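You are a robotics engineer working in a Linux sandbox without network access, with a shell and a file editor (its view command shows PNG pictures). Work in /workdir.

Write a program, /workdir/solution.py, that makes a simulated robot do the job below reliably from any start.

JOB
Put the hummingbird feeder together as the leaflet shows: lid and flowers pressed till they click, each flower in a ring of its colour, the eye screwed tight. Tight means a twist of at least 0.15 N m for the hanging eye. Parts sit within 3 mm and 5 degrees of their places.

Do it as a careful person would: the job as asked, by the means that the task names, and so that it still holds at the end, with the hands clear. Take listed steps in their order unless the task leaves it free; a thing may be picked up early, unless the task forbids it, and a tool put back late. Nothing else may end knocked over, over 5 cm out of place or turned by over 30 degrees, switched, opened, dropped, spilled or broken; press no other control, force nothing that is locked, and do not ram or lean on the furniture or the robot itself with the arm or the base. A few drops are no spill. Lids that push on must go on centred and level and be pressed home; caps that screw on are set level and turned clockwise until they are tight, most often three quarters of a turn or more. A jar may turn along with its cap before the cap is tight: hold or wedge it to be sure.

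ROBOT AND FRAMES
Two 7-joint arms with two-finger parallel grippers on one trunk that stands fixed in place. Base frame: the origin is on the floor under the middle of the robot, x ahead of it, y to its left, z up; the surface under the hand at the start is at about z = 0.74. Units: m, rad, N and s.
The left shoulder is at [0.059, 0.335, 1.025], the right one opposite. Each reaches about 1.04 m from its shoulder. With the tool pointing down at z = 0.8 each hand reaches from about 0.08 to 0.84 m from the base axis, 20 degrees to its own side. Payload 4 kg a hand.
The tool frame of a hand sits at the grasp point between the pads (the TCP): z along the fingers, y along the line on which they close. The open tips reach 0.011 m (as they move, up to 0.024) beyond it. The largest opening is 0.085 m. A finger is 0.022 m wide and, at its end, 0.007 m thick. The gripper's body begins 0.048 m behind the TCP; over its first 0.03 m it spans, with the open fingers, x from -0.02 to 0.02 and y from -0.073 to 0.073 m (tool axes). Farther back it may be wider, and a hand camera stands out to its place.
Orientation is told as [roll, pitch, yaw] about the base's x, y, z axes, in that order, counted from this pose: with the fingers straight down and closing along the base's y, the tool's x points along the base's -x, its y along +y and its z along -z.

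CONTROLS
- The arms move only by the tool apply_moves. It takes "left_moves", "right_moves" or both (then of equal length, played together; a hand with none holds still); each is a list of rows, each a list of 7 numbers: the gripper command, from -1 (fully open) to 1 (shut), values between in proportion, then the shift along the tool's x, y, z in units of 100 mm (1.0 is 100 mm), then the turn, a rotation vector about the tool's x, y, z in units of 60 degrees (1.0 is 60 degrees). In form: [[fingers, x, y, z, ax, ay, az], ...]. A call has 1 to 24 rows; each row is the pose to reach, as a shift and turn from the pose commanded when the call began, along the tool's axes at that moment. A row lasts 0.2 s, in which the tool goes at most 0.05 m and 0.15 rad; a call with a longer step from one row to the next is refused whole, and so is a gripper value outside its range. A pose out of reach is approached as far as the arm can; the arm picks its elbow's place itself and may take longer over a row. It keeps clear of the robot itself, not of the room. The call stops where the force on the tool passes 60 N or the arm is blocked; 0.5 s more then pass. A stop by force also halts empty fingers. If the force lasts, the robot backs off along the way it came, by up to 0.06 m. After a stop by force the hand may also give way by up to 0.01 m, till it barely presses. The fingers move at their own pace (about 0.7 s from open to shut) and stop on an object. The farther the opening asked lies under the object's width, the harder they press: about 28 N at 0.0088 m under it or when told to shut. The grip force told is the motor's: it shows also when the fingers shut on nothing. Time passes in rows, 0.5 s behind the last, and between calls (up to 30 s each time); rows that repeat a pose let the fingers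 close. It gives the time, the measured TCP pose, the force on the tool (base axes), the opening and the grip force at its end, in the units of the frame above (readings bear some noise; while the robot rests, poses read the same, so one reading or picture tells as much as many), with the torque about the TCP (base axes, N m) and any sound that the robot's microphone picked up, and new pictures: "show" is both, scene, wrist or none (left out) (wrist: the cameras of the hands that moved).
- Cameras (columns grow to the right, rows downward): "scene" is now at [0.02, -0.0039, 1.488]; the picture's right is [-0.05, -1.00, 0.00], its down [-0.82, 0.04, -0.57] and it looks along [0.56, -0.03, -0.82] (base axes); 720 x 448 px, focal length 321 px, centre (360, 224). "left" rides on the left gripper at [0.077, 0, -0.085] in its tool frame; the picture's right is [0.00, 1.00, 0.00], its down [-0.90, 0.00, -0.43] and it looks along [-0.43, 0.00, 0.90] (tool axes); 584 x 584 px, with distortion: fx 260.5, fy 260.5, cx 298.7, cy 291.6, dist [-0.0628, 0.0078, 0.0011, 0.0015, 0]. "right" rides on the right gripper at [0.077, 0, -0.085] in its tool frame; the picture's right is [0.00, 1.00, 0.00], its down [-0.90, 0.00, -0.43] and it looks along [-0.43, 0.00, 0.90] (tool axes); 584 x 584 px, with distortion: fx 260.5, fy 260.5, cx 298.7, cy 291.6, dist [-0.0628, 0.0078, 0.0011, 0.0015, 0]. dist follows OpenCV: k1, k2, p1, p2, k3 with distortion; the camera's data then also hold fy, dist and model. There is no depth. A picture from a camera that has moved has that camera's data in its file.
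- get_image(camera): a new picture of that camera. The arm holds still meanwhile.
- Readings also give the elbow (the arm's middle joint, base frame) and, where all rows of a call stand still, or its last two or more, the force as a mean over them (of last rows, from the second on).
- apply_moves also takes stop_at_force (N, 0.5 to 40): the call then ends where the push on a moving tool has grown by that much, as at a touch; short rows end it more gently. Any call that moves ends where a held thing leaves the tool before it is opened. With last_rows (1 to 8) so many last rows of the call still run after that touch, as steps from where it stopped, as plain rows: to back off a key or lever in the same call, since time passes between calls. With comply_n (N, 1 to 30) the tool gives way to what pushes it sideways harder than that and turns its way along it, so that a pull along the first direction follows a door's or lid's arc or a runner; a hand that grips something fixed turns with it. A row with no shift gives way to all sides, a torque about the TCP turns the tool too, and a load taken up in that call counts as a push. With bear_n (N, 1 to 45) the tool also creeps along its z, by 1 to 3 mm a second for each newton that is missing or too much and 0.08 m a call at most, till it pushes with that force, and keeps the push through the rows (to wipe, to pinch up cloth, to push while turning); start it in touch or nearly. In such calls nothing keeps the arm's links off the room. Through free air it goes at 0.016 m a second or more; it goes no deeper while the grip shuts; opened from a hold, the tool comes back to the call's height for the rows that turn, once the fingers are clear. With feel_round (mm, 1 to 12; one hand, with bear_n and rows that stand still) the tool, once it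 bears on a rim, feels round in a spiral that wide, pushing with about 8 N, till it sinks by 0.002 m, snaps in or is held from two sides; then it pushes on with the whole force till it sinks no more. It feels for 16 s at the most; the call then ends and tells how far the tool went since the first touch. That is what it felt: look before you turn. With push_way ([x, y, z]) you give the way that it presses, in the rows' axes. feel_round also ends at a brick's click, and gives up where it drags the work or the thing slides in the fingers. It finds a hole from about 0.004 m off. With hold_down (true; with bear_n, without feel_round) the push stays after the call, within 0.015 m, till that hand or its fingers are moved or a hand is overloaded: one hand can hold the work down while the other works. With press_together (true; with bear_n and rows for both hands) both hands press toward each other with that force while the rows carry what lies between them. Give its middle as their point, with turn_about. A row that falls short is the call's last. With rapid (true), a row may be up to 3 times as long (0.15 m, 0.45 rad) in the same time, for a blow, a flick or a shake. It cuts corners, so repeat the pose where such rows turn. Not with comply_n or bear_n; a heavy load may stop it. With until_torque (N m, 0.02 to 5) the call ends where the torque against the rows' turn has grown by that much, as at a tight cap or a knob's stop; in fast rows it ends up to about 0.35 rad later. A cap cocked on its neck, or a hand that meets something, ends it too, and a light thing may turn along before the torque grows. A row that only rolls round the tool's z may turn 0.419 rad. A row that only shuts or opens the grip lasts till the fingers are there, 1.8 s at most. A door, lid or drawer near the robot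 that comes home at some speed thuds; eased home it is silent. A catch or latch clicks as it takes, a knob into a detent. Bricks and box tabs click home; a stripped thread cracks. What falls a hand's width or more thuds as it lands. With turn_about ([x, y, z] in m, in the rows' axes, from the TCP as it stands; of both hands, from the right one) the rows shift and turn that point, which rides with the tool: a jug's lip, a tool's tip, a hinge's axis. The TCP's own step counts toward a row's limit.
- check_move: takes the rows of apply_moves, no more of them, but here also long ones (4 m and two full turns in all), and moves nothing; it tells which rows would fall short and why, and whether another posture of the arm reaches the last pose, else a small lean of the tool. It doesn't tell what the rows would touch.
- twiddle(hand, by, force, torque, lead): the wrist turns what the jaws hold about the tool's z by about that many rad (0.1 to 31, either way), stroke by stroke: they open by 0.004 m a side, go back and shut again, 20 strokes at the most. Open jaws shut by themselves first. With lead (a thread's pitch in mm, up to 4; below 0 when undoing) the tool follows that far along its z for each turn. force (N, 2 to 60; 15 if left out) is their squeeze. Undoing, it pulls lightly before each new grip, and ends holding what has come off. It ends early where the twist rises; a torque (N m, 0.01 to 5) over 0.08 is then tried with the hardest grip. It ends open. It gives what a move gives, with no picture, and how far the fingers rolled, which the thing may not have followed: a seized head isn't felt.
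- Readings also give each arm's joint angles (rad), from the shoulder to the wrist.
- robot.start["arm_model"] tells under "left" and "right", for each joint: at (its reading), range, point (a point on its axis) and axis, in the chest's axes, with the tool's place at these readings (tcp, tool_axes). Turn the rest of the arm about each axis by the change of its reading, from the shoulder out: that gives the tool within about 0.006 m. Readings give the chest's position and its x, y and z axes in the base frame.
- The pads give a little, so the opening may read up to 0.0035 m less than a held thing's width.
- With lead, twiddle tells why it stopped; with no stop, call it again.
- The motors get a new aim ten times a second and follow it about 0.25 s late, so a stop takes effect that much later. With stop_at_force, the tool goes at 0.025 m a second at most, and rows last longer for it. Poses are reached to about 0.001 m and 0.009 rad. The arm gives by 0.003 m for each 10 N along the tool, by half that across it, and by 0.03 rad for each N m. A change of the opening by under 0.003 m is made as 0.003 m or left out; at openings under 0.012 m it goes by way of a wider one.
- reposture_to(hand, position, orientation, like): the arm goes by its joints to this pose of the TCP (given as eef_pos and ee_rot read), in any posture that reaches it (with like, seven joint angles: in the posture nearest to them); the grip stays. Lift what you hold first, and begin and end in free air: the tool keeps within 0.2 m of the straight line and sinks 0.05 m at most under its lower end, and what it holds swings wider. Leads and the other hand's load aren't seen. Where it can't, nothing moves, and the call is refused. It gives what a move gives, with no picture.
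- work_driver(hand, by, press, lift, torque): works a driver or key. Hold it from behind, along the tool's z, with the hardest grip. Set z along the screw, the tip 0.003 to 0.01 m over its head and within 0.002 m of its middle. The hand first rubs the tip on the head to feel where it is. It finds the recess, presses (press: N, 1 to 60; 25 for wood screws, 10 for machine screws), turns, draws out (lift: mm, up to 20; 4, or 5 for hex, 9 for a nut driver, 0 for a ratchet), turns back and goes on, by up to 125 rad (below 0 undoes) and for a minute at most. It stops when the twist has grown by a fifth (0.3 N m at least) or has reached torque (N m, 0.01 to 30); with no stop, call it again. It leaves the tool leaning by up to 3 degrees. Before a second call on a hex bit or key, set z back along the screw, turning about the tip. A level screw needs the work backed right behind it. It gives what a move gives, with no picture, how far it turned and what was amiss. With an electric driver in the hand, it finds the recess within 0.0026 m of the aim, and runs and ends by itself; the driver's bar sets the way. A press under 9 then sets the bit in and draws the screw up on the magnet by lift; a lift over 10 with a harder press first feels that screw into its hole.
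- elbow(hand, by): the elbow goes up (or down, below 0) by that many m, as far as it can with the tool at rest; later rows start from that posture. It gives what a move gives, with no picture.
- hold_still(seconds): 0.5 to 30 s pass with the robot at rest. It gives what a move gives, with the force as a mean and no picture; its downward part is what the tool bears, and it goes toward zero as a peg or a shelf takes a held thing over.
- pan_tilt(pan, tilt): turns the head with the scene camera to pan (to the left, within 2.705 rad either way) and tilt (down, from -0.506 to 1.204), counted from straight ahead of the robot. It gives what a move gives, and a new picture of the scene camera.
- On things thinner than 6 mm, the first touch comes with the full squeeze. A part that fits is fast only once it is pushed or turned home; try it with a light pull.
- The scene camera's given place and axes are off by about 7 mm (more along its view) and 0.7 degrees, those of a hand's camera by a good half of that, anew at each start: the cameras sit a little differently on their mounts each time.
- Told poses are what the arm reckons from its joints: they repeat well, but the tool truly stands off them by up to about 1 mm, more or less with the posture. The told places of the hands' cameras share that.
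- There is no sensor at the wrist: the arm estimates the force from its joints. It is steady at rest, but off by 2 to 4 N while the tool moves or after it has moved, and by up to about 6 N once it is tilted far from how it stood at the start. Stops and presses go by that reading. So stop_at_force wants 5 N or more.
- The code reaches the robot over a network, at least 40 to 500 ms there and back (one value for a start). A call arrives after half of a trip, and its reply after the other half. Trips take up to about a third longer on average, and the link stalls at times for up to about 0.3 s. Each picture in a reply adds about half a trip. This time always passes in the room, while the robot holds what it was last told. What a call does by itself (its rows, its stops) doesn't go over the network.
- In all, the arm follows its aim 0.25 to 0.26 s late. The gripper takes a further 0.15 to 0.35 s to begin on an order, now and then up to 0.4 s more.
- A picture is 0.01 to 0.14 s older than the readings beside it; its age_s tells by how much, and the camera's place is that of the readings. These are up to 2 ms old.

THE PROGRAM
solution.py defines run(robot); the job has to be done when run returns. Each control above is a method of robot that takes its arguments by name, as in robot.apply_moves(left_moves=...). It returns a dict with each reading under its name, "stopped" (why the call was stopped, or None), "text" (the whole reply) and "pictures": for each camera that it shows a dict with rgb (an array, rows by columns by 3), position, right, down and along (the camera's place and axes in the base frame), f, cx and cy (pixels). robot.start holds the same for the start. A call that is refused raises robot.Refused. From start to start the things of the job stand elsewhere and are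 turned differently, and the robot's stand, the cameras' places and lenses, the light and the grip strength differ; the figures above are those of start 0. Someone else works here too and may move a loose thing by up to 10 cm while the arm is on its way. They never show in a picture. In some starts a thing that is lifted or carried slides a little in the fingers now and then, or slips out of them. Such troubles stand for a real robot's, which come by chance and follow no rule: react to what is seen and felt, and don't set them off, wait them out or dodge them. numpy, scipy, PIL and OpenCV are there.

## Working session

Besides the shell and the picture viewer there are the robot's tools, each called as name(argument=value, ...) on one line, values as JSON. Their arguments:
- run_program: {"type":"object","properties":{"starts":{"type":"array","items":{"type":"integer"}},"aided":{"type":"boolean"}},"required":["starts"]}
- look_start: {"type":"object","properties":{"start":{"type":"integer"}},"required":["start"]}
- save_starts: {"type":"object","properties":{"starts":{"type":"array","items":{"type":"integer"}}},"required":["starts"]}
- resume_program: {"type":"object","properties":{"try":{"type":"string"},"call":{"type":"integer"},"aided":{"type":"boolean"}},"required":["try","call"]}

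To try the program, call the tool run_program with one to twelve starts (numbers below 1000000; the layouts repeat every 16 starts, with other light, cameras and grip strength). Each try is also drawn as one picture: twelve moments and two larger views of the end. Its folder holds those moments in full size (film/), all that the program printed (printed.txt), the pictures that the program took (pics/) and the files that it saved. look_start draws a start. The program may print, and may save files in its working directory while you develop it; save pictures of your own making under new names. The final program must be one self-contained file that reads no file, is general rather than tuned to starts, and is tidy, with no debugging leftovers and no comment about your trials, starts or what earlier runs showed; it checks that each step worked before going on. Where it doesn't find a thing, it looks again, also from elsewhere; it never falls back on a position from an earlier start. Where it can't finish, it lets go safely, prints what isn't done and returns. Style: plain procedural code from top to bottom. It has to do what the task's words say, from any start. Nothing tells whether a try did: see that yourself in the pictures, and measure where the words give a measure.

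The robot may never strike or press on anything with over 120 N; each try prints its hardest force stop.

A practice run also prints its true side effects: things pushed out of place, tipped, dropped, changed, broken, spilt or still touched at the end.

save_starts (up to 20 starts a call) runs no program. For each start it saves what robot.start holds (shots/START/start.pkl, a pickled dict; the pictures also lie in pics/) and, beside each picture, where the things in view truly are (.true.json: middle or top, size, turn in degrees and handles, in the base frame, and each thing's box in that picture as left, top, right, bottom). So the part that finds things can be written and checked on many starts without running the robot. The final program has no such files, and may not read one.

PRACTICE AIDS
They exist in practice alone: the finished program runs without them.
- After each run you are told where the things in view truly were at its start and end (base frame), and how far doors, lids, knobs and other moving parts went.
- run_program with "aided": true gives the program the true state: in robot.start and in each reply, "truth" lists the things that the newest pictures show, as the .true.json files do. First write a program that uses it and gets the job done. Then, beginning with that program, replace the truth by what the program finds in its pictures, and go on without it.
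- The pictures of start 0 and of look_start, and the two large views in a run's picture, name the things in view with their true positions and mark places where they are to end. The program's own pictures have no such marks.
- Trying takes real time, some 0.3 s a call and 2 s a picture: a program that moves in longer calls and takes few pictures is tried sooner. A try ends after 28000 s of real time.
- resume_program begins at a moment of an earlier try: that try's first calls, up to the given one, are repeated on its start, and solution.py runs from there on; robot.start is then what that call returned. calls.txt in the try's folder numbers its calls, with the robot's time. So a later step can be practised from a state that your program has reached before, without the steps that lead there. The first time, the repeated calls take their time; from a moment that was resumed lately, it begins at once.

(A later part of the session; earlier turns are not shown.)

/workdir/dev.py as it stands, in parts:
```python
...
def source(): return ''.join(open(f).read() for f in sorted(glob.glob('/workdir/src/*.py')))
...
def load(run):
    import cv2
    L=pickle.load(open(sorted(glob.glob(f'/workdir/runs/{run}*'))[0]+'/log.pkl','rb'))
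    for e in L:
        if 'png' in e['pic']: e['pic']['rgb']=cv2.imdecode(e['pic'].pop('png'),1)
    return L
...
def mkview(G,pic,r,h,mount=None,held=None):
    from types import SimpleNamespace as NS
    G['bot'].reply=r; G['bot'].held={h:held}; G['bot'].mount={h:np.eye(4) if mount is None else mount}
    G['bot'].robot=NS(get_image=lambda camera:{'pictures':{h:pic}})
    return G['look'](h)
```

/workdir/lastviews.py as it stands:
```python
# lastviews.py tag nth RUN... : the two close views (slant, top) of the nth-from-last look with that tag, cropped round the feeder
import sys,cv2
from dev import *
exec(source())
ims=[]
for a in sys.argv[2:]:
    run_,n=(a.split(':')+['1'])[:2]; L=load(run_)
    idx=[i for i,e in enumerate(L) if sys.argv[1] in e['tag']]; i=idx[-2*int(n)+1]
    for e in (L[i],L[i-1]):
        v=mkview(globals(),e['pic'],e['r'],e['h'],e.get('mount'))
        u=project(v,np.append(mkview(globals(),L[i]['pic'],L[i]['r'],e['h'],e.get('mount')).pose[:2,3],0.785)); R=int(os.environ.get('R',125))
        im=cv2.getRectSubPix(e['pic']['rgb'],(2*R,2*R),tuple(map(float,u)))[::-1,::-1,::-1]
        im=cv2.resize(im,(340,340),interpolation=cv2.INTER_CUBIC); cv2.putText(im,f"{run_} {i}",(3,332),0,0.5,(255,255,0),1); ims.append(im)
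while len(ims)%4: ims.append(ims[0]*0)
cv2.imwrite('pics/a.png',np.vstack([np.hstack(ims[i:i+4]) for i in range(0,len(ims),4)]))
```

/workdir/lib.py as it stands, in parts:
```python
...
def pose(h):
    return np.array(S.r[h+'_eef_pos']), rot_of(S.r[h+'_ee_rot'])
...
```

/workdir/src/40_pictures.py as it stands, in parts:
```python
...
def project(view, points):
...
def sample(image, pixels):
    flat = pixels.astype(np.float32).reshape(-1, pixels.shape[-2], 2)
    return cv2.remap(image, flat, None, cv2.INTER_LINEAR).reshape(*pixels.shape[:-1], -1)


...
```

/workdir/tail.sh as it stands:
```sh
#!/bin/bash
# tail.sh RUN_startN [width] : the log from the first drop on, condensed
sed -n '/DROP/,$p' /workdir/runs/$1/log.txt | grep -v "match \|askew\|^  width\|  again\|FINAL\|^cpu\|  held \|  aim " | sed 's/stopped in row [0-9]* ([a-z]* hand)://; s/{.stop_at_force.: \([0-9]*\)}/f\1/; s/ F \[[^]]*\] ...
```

run_program(starts=[3,9,6,1,5,10])

```text
start 3: the program ran to its end; ended at 742 s after 343 calls; force stops 0; side effects: none; picture: runs/045_start3/film.png
truly, at the start (base frame, m): feeder dish middle [0.508, 0.119, 0.8], turned -80.0 degrees; perch ring middle [0.463, -0.171, 0.746], turned 65.0 degrees; spacer tube middle [0.68, 0.153, 0.757], turned 29.0 degrees; ant moat middle [0.671, -0.199, 0.752], turned 154.0 degrees; red feeder lid middle [0.408, 0.312, 0.752], turned -16.0 degrees; yellow feeder flower middle [0.682, 0.008, 0.752], turned -43.0 degrees; white feeder flower middle [0.796, 0.271, 0.752], turned -105.0 degrees; yellow feeder flower middle [0.627, 0.281, 0.752], turned -79.0 degrees; white feeder flower middle [0.707, 0.105, 0.752], turned -168.0 degrees; yellow feeder flower middle [0.627, 0.137, 0.752], turned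 81.0 degrees; white feeder flower middle [0.636, 0.088, 0.752], turned -150.0 degrees; hanging eye middle [0.73, -0.283, 0.749], turned 154.0 degrees; flower rack middle [0.71, 0.27, 0.748], turned -90.0 degrees
truly, at the end (base frame, m): feeder dish middle [0.515, 0.116, 0.8], turned -77.0 degrees; perch ring middle [0.463, -0.171, 0.746], turned 65.0 degrees; spacer tube middle [0.68, 0.153, 0.757], turned 29.0 degrees; ant moat middle [0.671, -0.199, 0.752], turned 154.0 degrees; red feeder lid middle [0.531, 0.132, 0.819], turned 166.0 degrees; yellow feeder flower middle [0.682, 0.008, 0.752], turned -43.0 degrees; white feeder flower middle [0.796, 0.271, 0.752], turned -105.0 degrees; yellow feeder flower middle [0.627, 0.281, 0.752], turned -79.0 degrees; white feeder flower middle [0.707, 0.105, 0.752], turned -168.0 degrees; yellow feeder flower middle [0.627, 0.137, 0.752], turned 81.0 degrees; white feeder flower middle [0.636, 0.088, 0.752], turned -150.0 degrees; hanging eye middle [0.73, -0.283, 0.749], turned 154.0 degrees; lamp crown middle [0.5, -0.425, 0.776], turned -90.0 degrees; lamp tank middle [0.55, -0.62, 0.831], turned -90.0 degrees
7 troubles; Not done: lid, yellow flower, yellow flower, yellow flower, white flower, white flower, white flower, perch, spacer, moat, eye.

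start 9: the program ran to its end; ended at 2787 s after 1293 calls; force stops 0; side effects: none; picture: runs/045_start9/film.png
truly, at the start (base frame, m): feeder dish middle [0.591, -0.061, 0.8], turned 12.0 degrees; perch ring middle [0.505, -0.298, 0.746], turned -61.0 degrees; spacer tube middle [0.671, -0.202, 0.757], turned -151.0 degrees; ant moat middle [0.766, -0.002, 0.752], turned 168.0 degrees; red feeder lid middle [0.417, 0.259, 0.752], turned -92.0 degrees; yellow feeder flower middle [0.465, -0.063, 0.752], turned -86.0 degrees; white feeder flower middle [0.591, 0.147, 0.752], turned 13.0 degrees; yellow feeder flower middle [0.782, -0.156, 0.752], turned 6.0 degrees; white feeder flower middle [0.631, 0.327, 0.752], turned 46.0 degrees; yellow feeder flower middle [0.526, 0.118, 0.752], turned -162.0 degrees; white feeder flower middle [0.759, 0.302, 0.752], turned -84.0 degrees; hanging eye middle [0.762, -0.322, 0.749], turned 106.0 degrees; flower rack middle [0.71, 0.17, 0.748], turned -90.0 degrees; thumb nut middle [0.6, -0.5, 0.747], turned -90.0 degrees; lamp crown middle [0.5, -0.525, 0.776], turned -90.0 degrees
truly, at the end (base frame, m): feeder dish middle [0.635, -0.062, 0.8], turned 10.0 degrees; perch ring middle [0.636, -0.062, 0.782], turned 57.0 degrees; spacer tube middle [0.639, -0.012, 0.789], turned -177.0 degrees; ant moat middle [0.766, -0.002, 0.752], turned 168.0 degrees; red feeder lid middle [0.635, -0.062, 0.778], turned -63.0 degrees; yellow feeder flower middle [0.662, -0.02, 0.777], turned -24.0 degrees; white feeder flower middle [0.612, -0.017, 0.777], turned -50.0 degrees; yellow feeder flower middle [0.658, -0.106, 0.777], turned -176.0 degrees; white feeder flower middle [0.608, -0.104, 0.777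], turned 43.0 degrees; yellow feeder flower middle [0.585, -0.059, 0.777], turned -180.0 degrees; white feeder flower middle [0.685, -0.064, 0.777], turned 131.0 degrees; hanging eye middle [0.762, -0.322, 0.749], turned 106.0 degrees; lamp crown middle [0.5, -0.525, 0.776], turned -90.0 degrees
12 troubles; Not done: spacer, moat, eye.

start 6: the program ran to its end; ended at 2131 s after 1001 calls; force stops 0; side effects: none; picture: runs/045_start6/film.png
truly, at the start (base frame, m): feeder dish middle [0.466, 0.143, 0.8], turned -137.0 degrees; perch ring middle [0.513, -0.079, 0.746], turned -92.0 degrees; spacer tube middle [0.732, 0.066, 0.757], turned 161.0 degrees; ant moat middle [0.751, -0.203, 0.752], turned -64.0 degrees; red feeder lid middle [0.509, 0.418, 0.752], turned -138.0 degrees; yellow feeder flower middle [0.604, 0.56, 0.752], turned -179.0 degrees; white feeder flower middle [0.685, 0.202, 0.752], turned 156.0 degrees; yellow feeder flower middle [0.772, 0.184, 0.752], turned -93.0 degrees; white feeder flower middle [0.787, 0.139, 0.752], turned -82.0 degrees; yellow feeder flower middle [0.757, 0.01, 0.752], turned 141.0 degrees; white feeder flower middle [0.724, 0.147, 0.752], turned -132.0 degrees; hanging eye middle [0.625, 0.131, 0.749], turned -45.0 degrees; flower rack middle [0.71, 0.37, 0.748], turned -90.0 degrees; lamp crown middle [0.5, -0.325, 0.776], turned -90.0 degrees; thumb nut middle [0.6, -0.3, 0.747], turned -90.0 degrees; leaflet middle [0.929, 0.16, 0.873], turned -90.0 degrees
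truly, at the end (base frame, m): feeder dish middle [0.474, 0.274, 0.8], turned -137.0 degrees; perch ring middle [0.474, 0.273, 0.782], turned 119.0 degrees; spacer tube middle [0.487, 0.201, 0.784], turned -172.0 degrees; ant moat middle [0.751, -0.203, 0.752], turned -64.0 degrees; red feeder lid middle [0.474, 0.274, 0.778], turned 120.0 degrees; yellow feeder flower middle [0.524, 0.274, 0.777], turned -179.0 degrees; white feeder flower middle [0.499, 0.317, 0.777], turned 36.0 degrees; yellow feeder flower middle [0.449, 0.231, 0.777], turned -19.0 degrees; white feeder flower middle [0.499, 0.231, 0.777], turned 6.0 degrees; yellow feeder flower middle [0.449, 0.317, 0.777], turned 50.0 degrees; white feeder flower middle [0.424, 0.274, 0.777], turned -118.0 degrees; hanging eye middle [0.625, 0.131, 0.749], turned -45.0 degrees; lamp tank middle [0.55, -0.52, 0.831], turned -90.0 degrees; lamp crown middle [0.5, -0.325, 0.776], turned -90.0 degrees; clear globe middle [0.505, -0.69, 0.795], turned -90.0 degrees
11 troubles; Not done: spacer, moat, eye.

start 1: the program ran to its end; ended at 1496 s after 744 calls; force stops 4, the hardest at 60 N; side effects: none; picture: runs/045_start1/film.png
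truly, at the start (base frame, m): feeder dish middle [0.469, -0.045, 0.8], turned 148.0 degrees; perch ring middle [0.463, -0.291, 0.746], turned -156.0 degrees; spacer tube middle [0.705, -0.129, 0.757], turned -175.0 degrees; ant moat middle [0.683, -0.255, 0.752], turned 85.0 degrees; red feeder lid middle [0.466, 0.231, 0.752], turned 65.0 degrees; yellow feeder flower middle [0.636, -0.021, 0.752], turned -9.0 degrees; white feeder flower middle [0.677, 0.348, 0.752], turned -173.0 degrees; yellow feeder flower middle [0.653, -0.183, 0.752], turned -21.0 degrees; white feeder flower middle [0.616, 0.266, 0.752], turned -153.0 degrees; yellow feeder flower middle [0.563, 0.096, 0.752], turned -35.0 degrees; white feeder flower middle [0.684, 0.024, 0.752], turned 155.0 degrees; hanging eye middle [0.68, -0.079, 0.749], turned 69.0 degrees; flower rack middle [0.71, 0.17, 0.748], turned -90.0 degrees
truly, at the end (base frame, m): feeder dish middle [0.469, -0.044, 0.8], turned 149.0 degrees; perch ring middle [0.463, -0.291, 0.746], turned -156.0 degrees; spacer tube middle [0.705, -0.129, 0.757], turned -175.0 degrees; ant moat middle [0.683, -0.255, 0.752], turned 85.0 degrees; red feeder lid middle [0.469, -0.044, 0.778], turned -89.0 degrees; yellow feeder flower middle [0.47, -0.094, 0.777], turned 112.0 degrees; white feeder flower middle [0.711, 0.425, 0.749], turned 175.0 degrees; yellow feeder flower middle [0.511, -0.018, 0.777], turned 11.0 degrees; white feeder flower middle [0.426, -0.07, 0.777], turned -153.0 degrees; yellow feeder flower middle [0.425, -0.02, 0.777], turned -65.0 degrees; white feeder flower middle [0.468, 0.006, 0.777], turned 37.0 degrees; hanging eye middle [0.68, -0.079, 0.749], turned 69.0 degrees; lamp crown middle [0.5, -0.525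, 0.776], turned -90.0 degrees
9 troubles; Not done: white flower, perch, spacer, moat, eye.

start 5: the program ran to its end; ended at 2958 s after 1257 calls; force stops 0; side effects: none; picture: runs/045_start5/film.png
truly, at the start (base frame, m): feeder dish middle [0.455, 0.044, 0.8], turned 113.0 degrees; perch ring middle [0.559, -0.199, 0.746], turned 69.0 degrees; spacer tube middle [0.577, -0.017, 0.757], turned -80.0 degrees; ant moat middle [0.774, -0.243, 0.752], turned 5.0 degrees; red feeder lid middle [0.531, 0.253, 0.752], turned -170.0 degrees; yellow feeder flower middle [0.669, 0.071, 0.752], turned 84.0 degrees; white feeder flower middle [0.758, 0.143, 0.752], turned -109.0 degrees; yellow feeder flower middle [0.796, 0.368, 0.752], turned -124.0 degrees; white feeder flower middle [0.614, 0.095, 0.752], turned 76.0 degrees; yellow feeder flower middle [0.681, 0.233, 0.757], turned -92.0 degrees; white feeder flower middle [0.76, -0.065, 0.752], turned 25.0 degrees; hanging eye middle [0.645, -0.021, 0.749], turned 122.0 degrees; lamp crown middle [0.5, -0.425, 0.776], turned -90.0 degrees; thumb nut middle [0.6, -0.4, 0.747], turned -90.0 degrees; thumb nut middle [0.6, -0.47, 0.747], turned -90.0 degrees; sooty cracked globe middle [0.71, -0.46, 0.795], turned -90.0 degrees
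truly, at the end (base frame, m): feeder dish middle [0.439, 0.093, 0.8], turned 115.0 degrees; perch ring middle [0.439, 0.092, 0.782], turned 136.0 degrees; spacer tube middle [0.425, 0.05, 0.807], turned -49.0 degrees; ant moat middle [0.774, -0.243, 0.752], turned 5.0 degrees; red feeder lid middle [0.439, 0.093, 0.778], turned 16.0 degrees; yellow feeder flower middle [0.427, 0.044, 0.777], turned 145.0 degrees; white feeder flower middle [0.451, 0.141, 0.777], turned 132.0 degrees; yellow feeder flower middle [0.403, 0.127, 0.777], turned -153.0 degrees; white feeder flower middle [0.391, 0.079, 0.777], turned -69.0 degrees; yellow feeder flower middle [0.487, 0.107, 0.777], turned 119.0 degrees; white feeder flower middle [0.475, 0.058, 0.777], turned 161.0 degrees; hanging eye middle [0.645, -0.021, 0.749], turned 122.0 degrees; lamp crown middle [0.5, -0.425, 0.776], turned -90.0 degrees; lamp tank middle [0.55, -0.62, 0.831], turned -90.0 degrees
10 troubles; Not done: spacer, moat, eye.

start 10: the program ran to its end; ended at 2311 s after 1037 calls; force stops 0; side effects: none; picture: runs/045_start10/film.png
truly, at the start (base frame, m): feeder dish middle [0.488, -0.07, 0.8], turned 111.0 degrees; perch ring middle [0.558, -0.321, 0.746], turned -93.0 degrees; spacer tube middle [0.724, -0.014, 0.757], turned 152.0 degrees; ant moat middle [0.752, -0.22, 0.752], turned 50.0 degrees; red feeder lid middle [0.495, 0.254, 0.752], turned -42.0 degrees; yellow feeder flower middle [0.599, 0.074, 0.752], turned -148.0 degrees; white feeder flower middle [0.7, 0.334, 0.752], turned -91.0 degrees; yellow feeder flower middle [0.7, -0.078, 0.752], turned 164.0 degrees; white feeder flower middle [0.676, 0.0, 0.752], turned -2.0 degrees; yellow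 feeder flower middle [0.71, 0.063, 0.752], turned 104.0 degrees; white feeder flower middle [0.723, -0.145, 0.752], turned -108.0 degrees; hanging eye middle [0.726, -0.319, 0.749], turned 139.0 degrees; flower rack middle [0.71, 0.17, 0.748], turned -90.0 degrees; lamp crown middle [0.5, -0.525, 0.776], turned -90.0 degrees; thumb nut middle [0.6, -0.5, 0.747], turned -90.0 degrees; thumb nut middle [0.6, -0.57, 0.747], turned -90.0 degrees
truly, at the end (base frame, m): feeder dish middle [0.462, -0.112, 0.8], turned 111.0 degrees; perch ring middle [0.463, -0.111, 0.782], turned 118.0 degrees; spacer tube middle [0.463, -0.112, 0.807], turned -25.0 degrees; ant moat middle [0.462, -0.112, 0.837], turned 1.0 degrees; red feeder lid middle [0.462, -0.112, 0.778], turned 118.0 degrees; yellow feeder flower middle [0.439, -0.067, 0.777], turned 166.0 degrees; white feeder flower middle [0.489, -0.069, 0.777], turned 129.0 degrees; yellow feeder flower middle [0.436, -0.154, 0.777], turned -124.0 degrees; white feeder flower middle [0.486, -0.156, 0.777], turned 115.0 degrees; yellow feeder flower middle [0.512, -0.114, 0.777], turned -108.0 degrees; white feeder flower middle [0.412, -0.11, 0.777], turned -125.0 degrees; hanging eye middle [0.726, -0.319, 0.749], turned 139.0 degrees; flower rack middle [0.71, 0.17, 0.748], turned -90.0 degrees; lamp crown middle [0.5, -0.525, 0.776], turned -90.0 degrees; thumb nut middle [0.6, -0.5, 0.747], turned -90.0 degrees
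7 troubles;
```

```bash
cd /workdir; echo "-- 1"; ./tail.sh 045_start1 170 | awk '/white flower slipped/{f=1} f' | grep -v "survey" | head -42
```

```text
-- 1
```

```bash
cd /workdir && for s in 9 6 5; do echo "-- $s"; ./tail.sh 045_start$s 130 | awk '/DROP \(.spacer/{f=1} f' | grep -v "survey\|^==\|on feeder\|lower above" | head -16; done; echo -- 3; ./tail.sh 045_start3 130 | grep -v "survey\|^==" | head -12; python3 lastviews.py "examine" 045_start3 045_start9 045_start6 045_start5 045_start1
```

```text
-- 9
  DROP ('spacer', 'over', 0.02730862644723523, -0.6568655909083619) [ 0.5741 -0.0379  0.92  ]
    #739 1549.9 apply r p [0.5738, -0.0377, 0.9201] w 0.0226 0.1   {'heard': 'thud'}
Trouble: the spacer slipped out of the right hand.
  examine True spacer at [0.472 0.097 0.749] tilt 90 turn -144
  pick left b-54 l0  0.018
     CARRY FAILED right False [ 0.5596 -0.0366  1.0218] [ 0.4889 -0.0272  0.92  ] b8 l44 b-17 l38 [-0.436, 0.846, -0.684, 1.737, -
      REFUSED reposture_to it found no way there; nothing moved {'position': [0.49, -0.03, 1.0], 'like': [0.44, 0.54, -0.83, 1.7, 
     CARRY FAILED right False [ 0.5596 -0.0366  1.0218] [0.5178 0.0189 0.92  ] b8 l44 b-17 l38 [-0.436, 0.846, -0.684, 1.737, -1.1
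      REFUSED reposture_to it found no way there; nothing moved {'position': [0.52, 0.02, 1.0], 'like': [0.56, 0.63, -0.72, 1.51, 
     CARRY FAILED right False [ 0.5596 -0.0366  1.0218] [ 0.4856 -0.0816  0.92  ] b8 l44 b-17 l38 [-0.436, 0.846, -0.684, 1.737, -
      REFUSED reposture_to it found no way there; nothing moved {'position': [0.49, -0.08, 1.0], 'like': [0.25, 0.48, -0.94, 1.85,
     CARRY FAILED right False [ 0.5596 -0.0366  1.0218] [ 0.4413 -0.012   0.92  ] b8 l44 b-17 l38 [-0.436, 0.846, -0.684, 1.737, -
      REFUSED reposture_to it found no way there; nothing moved {'position': [0.44, -0.01, 1.0], 'like': [0.52, 0.53, -0.85, 1.74,
  DROP ('spacer', 'over', 0.020424815889509583, -1.3075807260517394) [ 0.5901 -0.0394  0.9197]
Trouble: the spacer slipped out of the right hand.
  examine True spacer at [ 0.6   -0.012  0.786] tilt 91 turn -180
-- 6
  DROP ('spacer', 'over', 0.049870416856658856, -0.8709846084929231) [0.4118 0.1397 0.9206]
    #629 1307.9 apply l p [0.4117, 0.1394, 0.9205] w 0.0235 0.1   {'heard': 'thud'}
Trouble: the spacer slipped out of the left hand.
  examine True spacer at [0.48  0.083 0.782] tilt 29 turn -127
  SHIFT 100
  PINCH [0.4695 0.1441 0.852 ] 0.007
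Trouble: the spacer lay too near the feeder.
  examine True spacer at [0.469 0.131 0.783] tilt 93 turn -145
  pick left b64 l0 ROUGH 0.039
    #740 1545.6 apply l p [0.4694, 0.1311, 0.8086] w 0.0572 0.5 f7  FORCE 
    #741 1547.0 apply l p [0.4698, 0.1309, 0.8086] w 0.0572 0.1 f7  FORCE 
Trouble: the left hand met something beside the spacer.
  examine True spacer at [0.469 0.13  0.78 ] tilt 110 turn -150
  pick left b-51 l0 ROUGH 0.018
    #784 1645.5 apply l p [0.4695, 0.1307, 0.8123] w 0.0356 0.0 f7  FORCE 
    #785 1646.8 apply l p [0.4699, 0.1309, 0.8122] w 0.0356 0.1 f7  FORCE 
-- 5
  DROP ('spacer', 'over', 0.04620054143298902, 0.7255242857745312) [ 0.4372 -0.0013  0.9204]
Trouble: the spacer slipped out of the left hand.
  SHIFT 68
  PINCH [0.4565 0.0459 0.852 ] 0.007
Trouble: no spacer is to be seen.
  SHIFT 235
  PINCH [0.4726 0.0883 0.852 ] 0.007
Trouble: no spacer is to be seen.
  SHIFT 170
  PINCH [0.4467 0.052  0.852 ] 0.007
Trouble: no spacer is to be seen.
  SHIFT 408
  PINCH [0.401  0.0599 0.852 ] 0.007
Trouble: no spacer is to be seen.
  examine False spacer at [ 0.499 -0.338  0.758] tilt 0 turn 0
  SHIFT 81
-- 3
  DROP ('lid', 'over', 0.07041937208033908, -1.1803572906743545) [0.434  0.1378 0.9202]
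Trouble: the lid slipped out of the left hand.
  examine True dish at [0.513 0.115 0.8  ] tilt 0 turn 0
  examine True lid at [0.425 0.16  0.77 ] tilt 14 turn 83
  pick left b170 l25  0.028
    #138 299.1 apply l p [0.5074, 0.1083, 0.9186] w 0.0 21.2   the held thing left the tool 
Trouble: the lid slipped out of the left hand.
  examine True dish at [0.513 0.116 0.8  ] tilt 0 turn 0
Trouble: the lid isn't where it was.
  examine True dish at [0.513 0.116 0.8  ] tilt 0 turn 0
Trouble: the lid isn't where it was.
  examine True dish at [0.513 0.117 0.8  ] tilt 0 turn 0
```

View /workdir/pics/a.png

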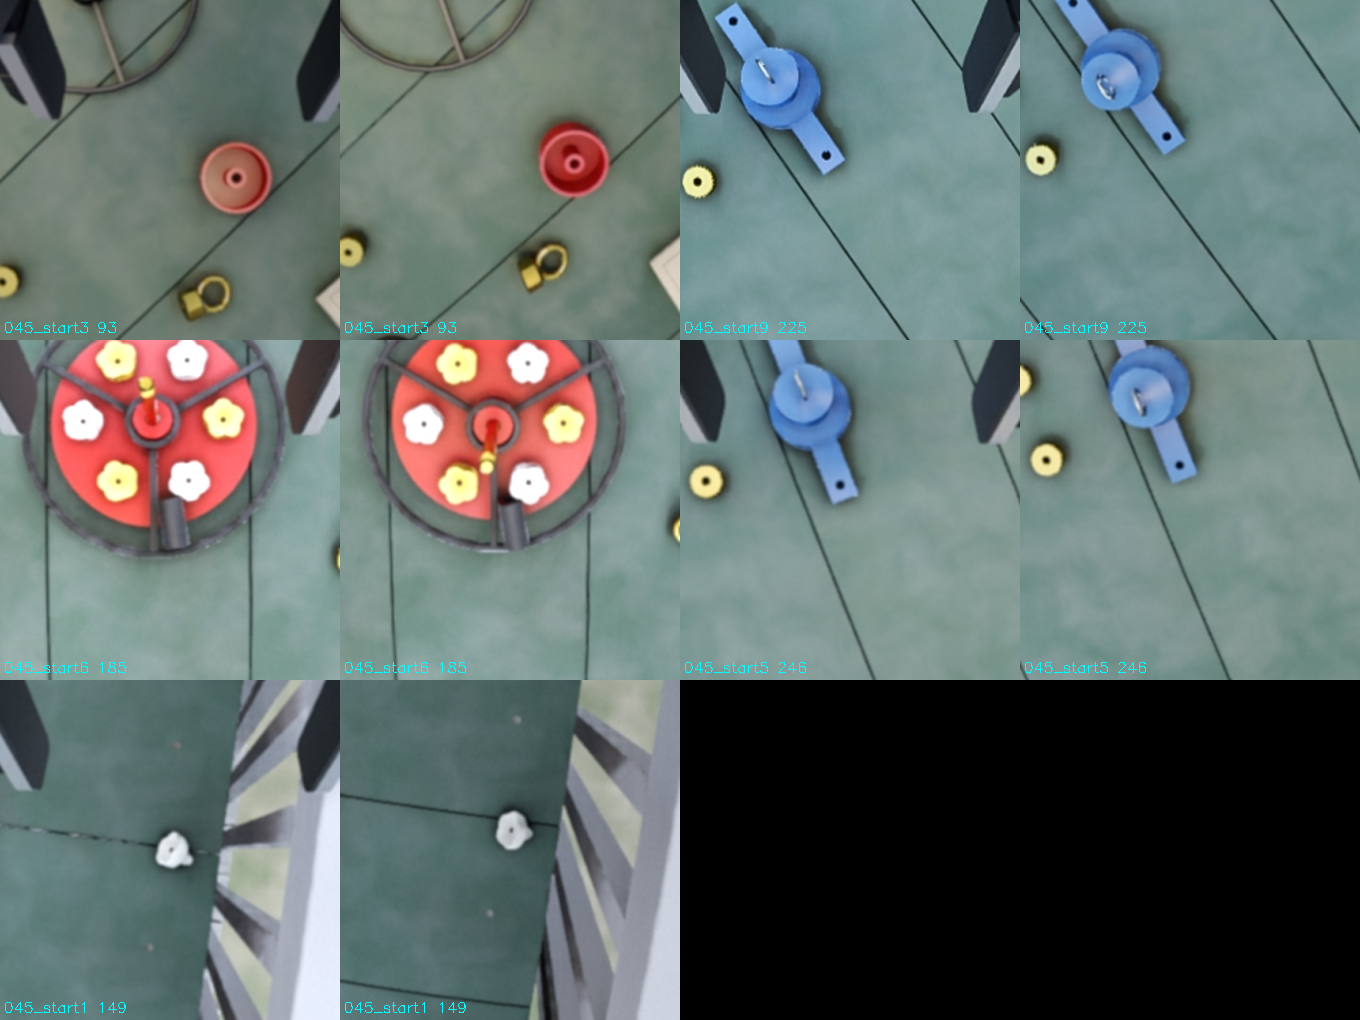

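```bash
cd /workdir && grep -n "Trouble\|^==" runs/045_start1/log.txt | cut -c1-150 | tail -24; awk '/^== .*white/{n++} n>=3' runs/045_start1/log.txt | grep -v "survey\|match" | sed 's/stopped in row [0-9]* ([a-z]* hand)://' | cut -c1-210 | head -44
```

```text
2:== #0 t=0 lid
15:Trouble: the lid slipped out of the left hand.
16:== #88 t=179 lid
26:Trouble: the lid slipped out of the left hand.
27:== #154 t=300 lid
35:== #194 t=396 yellow flower
53:== #270 t=541 yellow flower
69:== #311 t=607 yellow flower
85:== #349 t=671 white flower
100:== #395 t=754 white flower
115:== #438 t=834 white flower
121:Trouble: the left hand didn't get the white flower.
122:== #460 t=874 white flower
130:Trouble: the left hand was stopped: stopped in row 4 (left hand): the force on the tool passed its limit at 60 N (the readings are from after the 
131:== #505 t=974 white flower
139:Trouble: the left hand was stopped: stopped in row 4 (left hand): the force on the tool passed its limit at 60 N (the readings are from after the 
140:== #550 t=1072 white flower
148:Trouble: the left hand was stopped: stopped in row 4 (left hand): the force on the tool passed its limit at 60 N (the readings are from after the 
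149:== #595 t=1170 white flower
157:Trouble: the left hand was stopped: stopped in row 2 (left hand): the arm was blocked (hand on something outside); the commanded pose is now the m
158:== #642 t=1272 white flower
166:Trouble: the left hand was stopped: stopped in row 4 (left hand): the force on the tool passed its limit at 60 N (the readings are from after the 
167:== #687 t=1371 white flower
178:Trouble: the left hand was stopped: stopped in row 2 (left hand): the arm was blocked (hand on something outside); the commanded pose is now the m
== #438 t=834 white flower
  examine True white flower at [0.679 0.347 0.752] tilt 0 turn 0
  pick left b0 l0  0.025
  again white flower at [0.678 0.347 0.752] tilt 0 turn 0
Trouble: the left hand didn't get the white flower.
== #460 t=874 white flower
  on feeder False 111110
  examine True white flower at [0.713 0.425 0.75 ] tilt 53 turn -25
  pick left b-24 l20 ROUGH 0.030
    #504 972.6 apply l p [0.7049, 0.4234, 0.8659] F [0.1, 1.3, -0.6] w 0.0485 0.1   the force on the tool passed its limit at 60 N (the readings are from after the stop) 
Trouble: the left hand was stopped:  the force on the tool passed its limit at 60 N (the readings are from after the stop); the commanded pose is now the measured one.
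== #505 t=974 white flower
  on feeder False 111110
  examine True white flower at [0.712 0.424 0.75 ] tilt 53 turn -21
  pick left b-21 l20 ROUGH 0.030
    #549 1070.8 apply l p [0.7051, 0.4244, 0.8665] F [2.8, 0.7, -1.6] w 0.0485 0.0   the force on the tool passed its limit at 60 N (the readings are from after the stop) 
Trouble: the left hand was stopped:  the force on the tool passed its limit at 60 N (the readings are from after the stop); the commanded pose is now the measured one.
== #550 t=1072 white flower
  on feeder False 111110
  examine True white flower at [0.713 0.424 0.75 ] tilt 53 turn -24
  pick left b-24 l20 ROUGH 0.030
    #594 1169.4 apply l p [0.7102, 0.4167, 0.8487] F [1.1, -0.5, -0.9] w 0.0485 0.0   the force on the tool passed its limit at 60 N (the readings are from after the stop) 
Trouble: the left hand was stopped:  the force on the tool passed its limit at 60 N (the readings are from after the stop); the commanded pose is now the measured one.
== #595 t=1170 white flower
  on feeder False 111110
  examine True white flower at [0.713 0.425 0.75 ] tilt 53 turn -23
  pick left b-23 l20 ROUGH 0.030
    #641 1271.1 apply l p [0.7083, 0.4142, 0.8358] F [2.0, -1.6, 1.3] w 0.0485 0.2   the arm was blocked (hand on something outside) 
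Trouble: the left hand was stopped:  the arm was blocked (hand on something outside); the commanded pose is now the measured one.
== #642 t=1272 white flower
  on feeder False 111110
  examine True white flower at [0.712 0.425 0.75 ] tilt 53 turn -21
  pick left b-20 l20 ROUGH 0.030
    #686 1370.1 apply l p [0.708, 0.4236, 0.8645] F [3.2, -0.4, -2.0] w 0.0485 0.2   the force on the tool passed its limit at 60 N (the readings are from after the stop) 
Trouble: the left hand was stopped:  the force on the tool passed its limit at 60 N (the readings are from after the stop); the commanded pose is now the measured one.
== #687 t=1371 white flower
  on feeder False 111110
  examine True eye at [0.406 0.484 1.016] tilt 0 turn -160
  examine True white flower at [0.713 0.425 0.75 ] tilt 53 turn -25
  pick left b-24 l20 ROUGH 0.030
    #739 1486.9 apply l p [0.7074, 0.4138, 0.8331] F [-1.1, -2.3, 4.6] w 0.0485 0.0   the arm was blocked (hand on something outside) 
Trouble: the left hand was stopped:  the arm was blocked (hand on something outside); the commanded pose is now the measured one.
Not done: white flower, perch, spacer, moat, eye.
cpu 66.51043225 clock 1495.8 calls 743
```

```bash
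cd /workdir && python3 - <<'E'
import pickle,cv2
from dev import *
exec(source())
T=pickle.load(open('/workdir/runs/045_start1/trace.pkl','rb'))
for t in T:
    if 449<=t[0]<=460: print(t[0],t[1],t[3]['left_eef_pos'],t[3]['left_ee_rot'])
L=load('045_start1')
ims=[]
for e in L:
    if 440<=e['n']<=459 or 490<=e['n']<=504:
        print(e['n'],e['tag']); ims.append(cv2.resize(e['pic']['rgb'][::-1,::-1,::-1],(400,400),interpolation=cv2.INTER_AREA))
while len(ims)%3: ims.append(ims[0]*0)
cv2.imwrite('pics/a.png',np.vstack([np.hstack(ims[i:i+3]) for i in range(0,len(ims),3)]))
E
sed -n 449,461p runs/045_start1/calls.txt | paste - - - -; grep -c . runs/045_start1/printed.txt; for r in runs/0[34]*_start1 runs/03*_start{17,209}; do grep -H "didn't get\|no longer" $r/log.txt $r/printed.txt 2>/dev/null; done | cut -c1-120
```

```text
449 reposture_to [0.6768, 0.3466, 1.0] [0.0, 0.005, 3.141]
450 apply_moves [0.6776, 0.3478, 0.9194] [0.0, -0.005, -3.141]
451 apply_moves [0.678, 0.3472, 0.9199] [0.0, -0.004, -3.141]
452 apply_moves [0.6777, 0.3473, 0.8387] [0.0, -0.004, -3.141]
454 apply_moves [0.6773, 0.3472, 0.8188] [0.0, -0.004, -3.141]
455 apply_moves [0.6774, 0.3472, 0.8192] [0.0, -0.004, -3.141]
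456 apply_moves [0.6783, 0.347, 0.8189] [0.0, -0.004, -3.141]
457 apply_moves [0.6778, 0.3471, 0.7783] [0.0, -0.004, -3.141]
458 apply_moves [0.6782, 0.3469, 0.7784] [0.0, 0.003, -3.142]
459 apply_moves [0.6782, 0.347, 0.7784] [0.0, 0.003, -3.142]
460 apply_moves [0.6783, 0.347, 0.9205] [0.0, 0.0, -3.142]
445 examine white flower
447 examine white flower
453 again white flower
491 confirm white flower
497 examine white flower
499 examine white flower
449 859.3 s reposture_to	450 860.7 s apply_moves	451 862.3 s apply_moves	452 863.6 s apply_moves
453 863.7 s get_image	454 864.8 s apply_moves	455 865.7 s apply_moves	456 866.7 s apply_moves
457 869.3 s apply_moves	458 870.9 s apply_moves	459 872.4 s apply_moves	460 874.1 s apply_moves
461 875.3 s apply_moves			
1
runs/031_start1/printed.txt:While fitting the lid: the left hand didn't get the lid.
runs/041_start1/log.txt:Trouble: the left hand didn't get the lid.
runs/045_start1/log.txt:Trouble: the left hand didn't get the white flower.
```

View /workdir/pics/a.png

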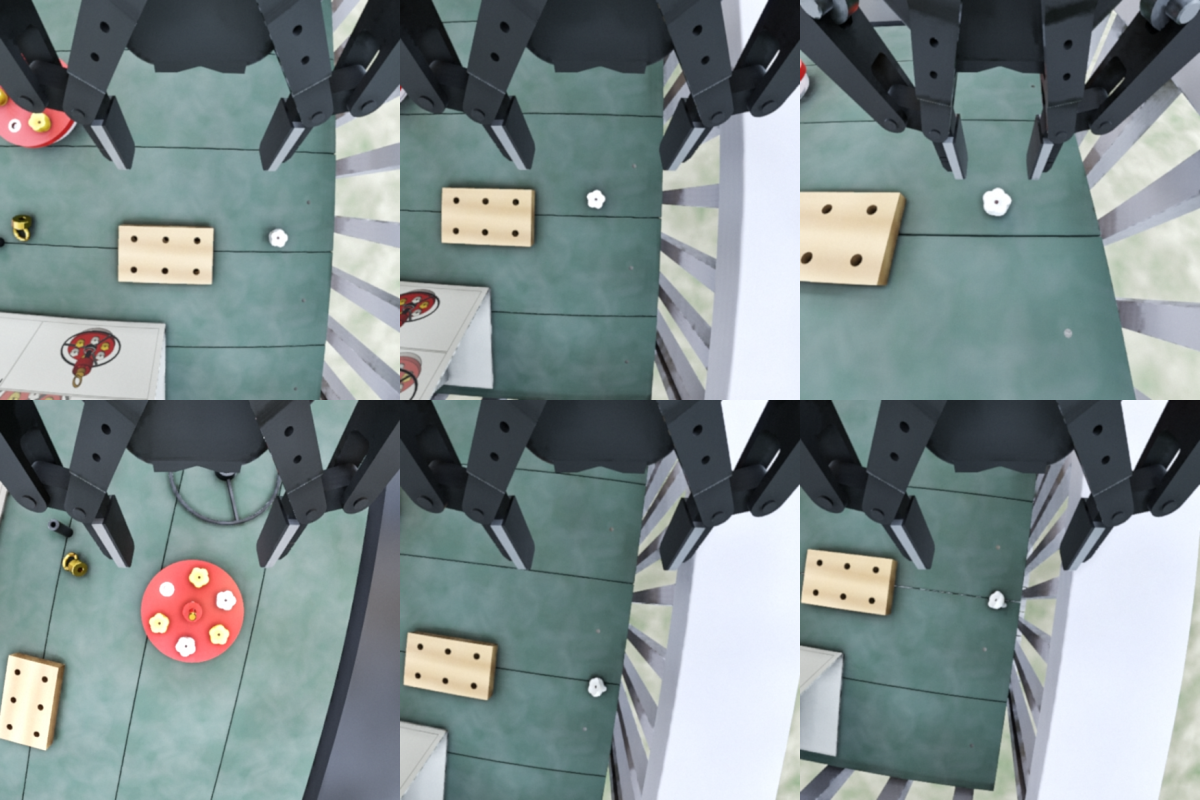

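```bash
cd /workdir && python3 - <<'E'
import pickle,cv2
from dev import *
exec(source())
L=load('045_start1')
vs=[mkview(globals(),e['pic'],e['r'],e['h'],e.get('mount')) for e in L if e['n'] in (447,499)]
ims=[]
for z in (0.84,0.88,0.92,0.96):
    row=[]
    for v,e in zip(vs,[e for e in L if e['n'] in (447,499)]):
        pts=np.stack([np.full(300,0.72),0.4+np.arange(300)*0.0005,np.full(300,z)],1)
        s=sample(e['pic']['rgb'].astype(np.float32),project(v,pts)[None])[0].mean(axis=1)
        d=np.diff(s); k=np.argsort(-d)[:40]; k=sorted(j for j in k if d[j]>=d[max(j-6,0):j+6].max())
        print(z,v.pose[:3,3],[(round(.4+j*.0005,3),int(s[min(j+6,299)])) for j in k])
E
```

```text
0.84 [0.6786 0.3453 1.0387] [(np.float64(0.421), 155), (np.float64(0.428), 153), (np.float64(0.434), 205), (np.float64(0.446), 205), (np.float64(0.518), 229)]
0.84 [0.7093 0.416  1.0376] [(np.float64(0.415), 75), (np.float64(0.425), 66), (np.float64(0.432), 76), (np.float64(0.444), 206), (np.float64(0.457), 168), (np.float64(0.473), 183), (np.float64(0.478), 190), (np.float64(0.499), 237)]
0.88 [0.6786 0.3453 1.0387] [(np.float64(0.406), 80), (np.float64(0.412), 89), (np.float64(0.421), 157), (np.float64(0.427), 161), (np.float64(0.435), 200), (np.float64(0.464), 166), (np.float64(0.483), 232)]
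0.88 [0.7093 0.416  1.0376] [(np.float64(0.403), 99), (np.float64(0.428), 78), (np.float64(0.432), 81), (np.float64(0.438), 206), (np.float64(0.447), 171), (np.float64(0.45), 176), (np.float64(0.458), 183), (np.float64(0.462), 191), (np.float64(0.482), 241), (np.float64(0.499), 237), (np.float64(0.502), 239), (np.float64(0.505), 239), (np.float64(0.528), 240), (np.float64(0.532), 241)]
0.92 [0.6786 0.3453 1.0387] [(np.float64(0.404), 171), (np.float64(0.412), 179), (np.float64(0.424), 137), (np.float64(0.43), 168), (np.float64(0.434), 168), (np.float64(0.438), 167), (np.float64(0.442), 167), (np.float64(0.448), 240), (np.float64(0.467), 245), (np.float64(0.473), 244), (np.float64(0.478), 245)]
0.92 [0.7093 0.416  1.0376] [(np.float64(0.433), 165), (np.float64(0.439), 176), (np.float64(0.446), 190), (np.float64(0.45), 197), (np.float64(0.465), 241), (np.float64(0.477), 238), (np.float64(0.481), 240), (np.float64(0.495), 241), (np.float64(0.504), 241), (np.float64(0.509), 241), (np.float64(0.528), 243), (np.float64(0.546), 245)]
0.96 [0.6786 0.3453 1.0387] [(np.float64(0.402), 176), (np.float64(0.409), 175), (np.float64(0.414), 246), (np.float64(0.421), 245), (np.float64(0.425), 244), (np.float64(0.428), 245), (np.float64(0.435), 246), (np.float64(0.443), 245)]
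0.96 [0.7093 0.416  1.0376] [(np.float64(0.404), 109), (np.float64(0.411), 108), (np.float64(0.427), 62), (np.float64(0.432), 159), (np.float64(0.438), 200), (np.float64(0.448), 241), (np.float64(0.457), 239), (np.float64(0.479), 240), (np.float64(0.484), 242), (np.float64(0.493), 244), (np.float64(0.501), 245), (np.float64(0.512), 220)]
```

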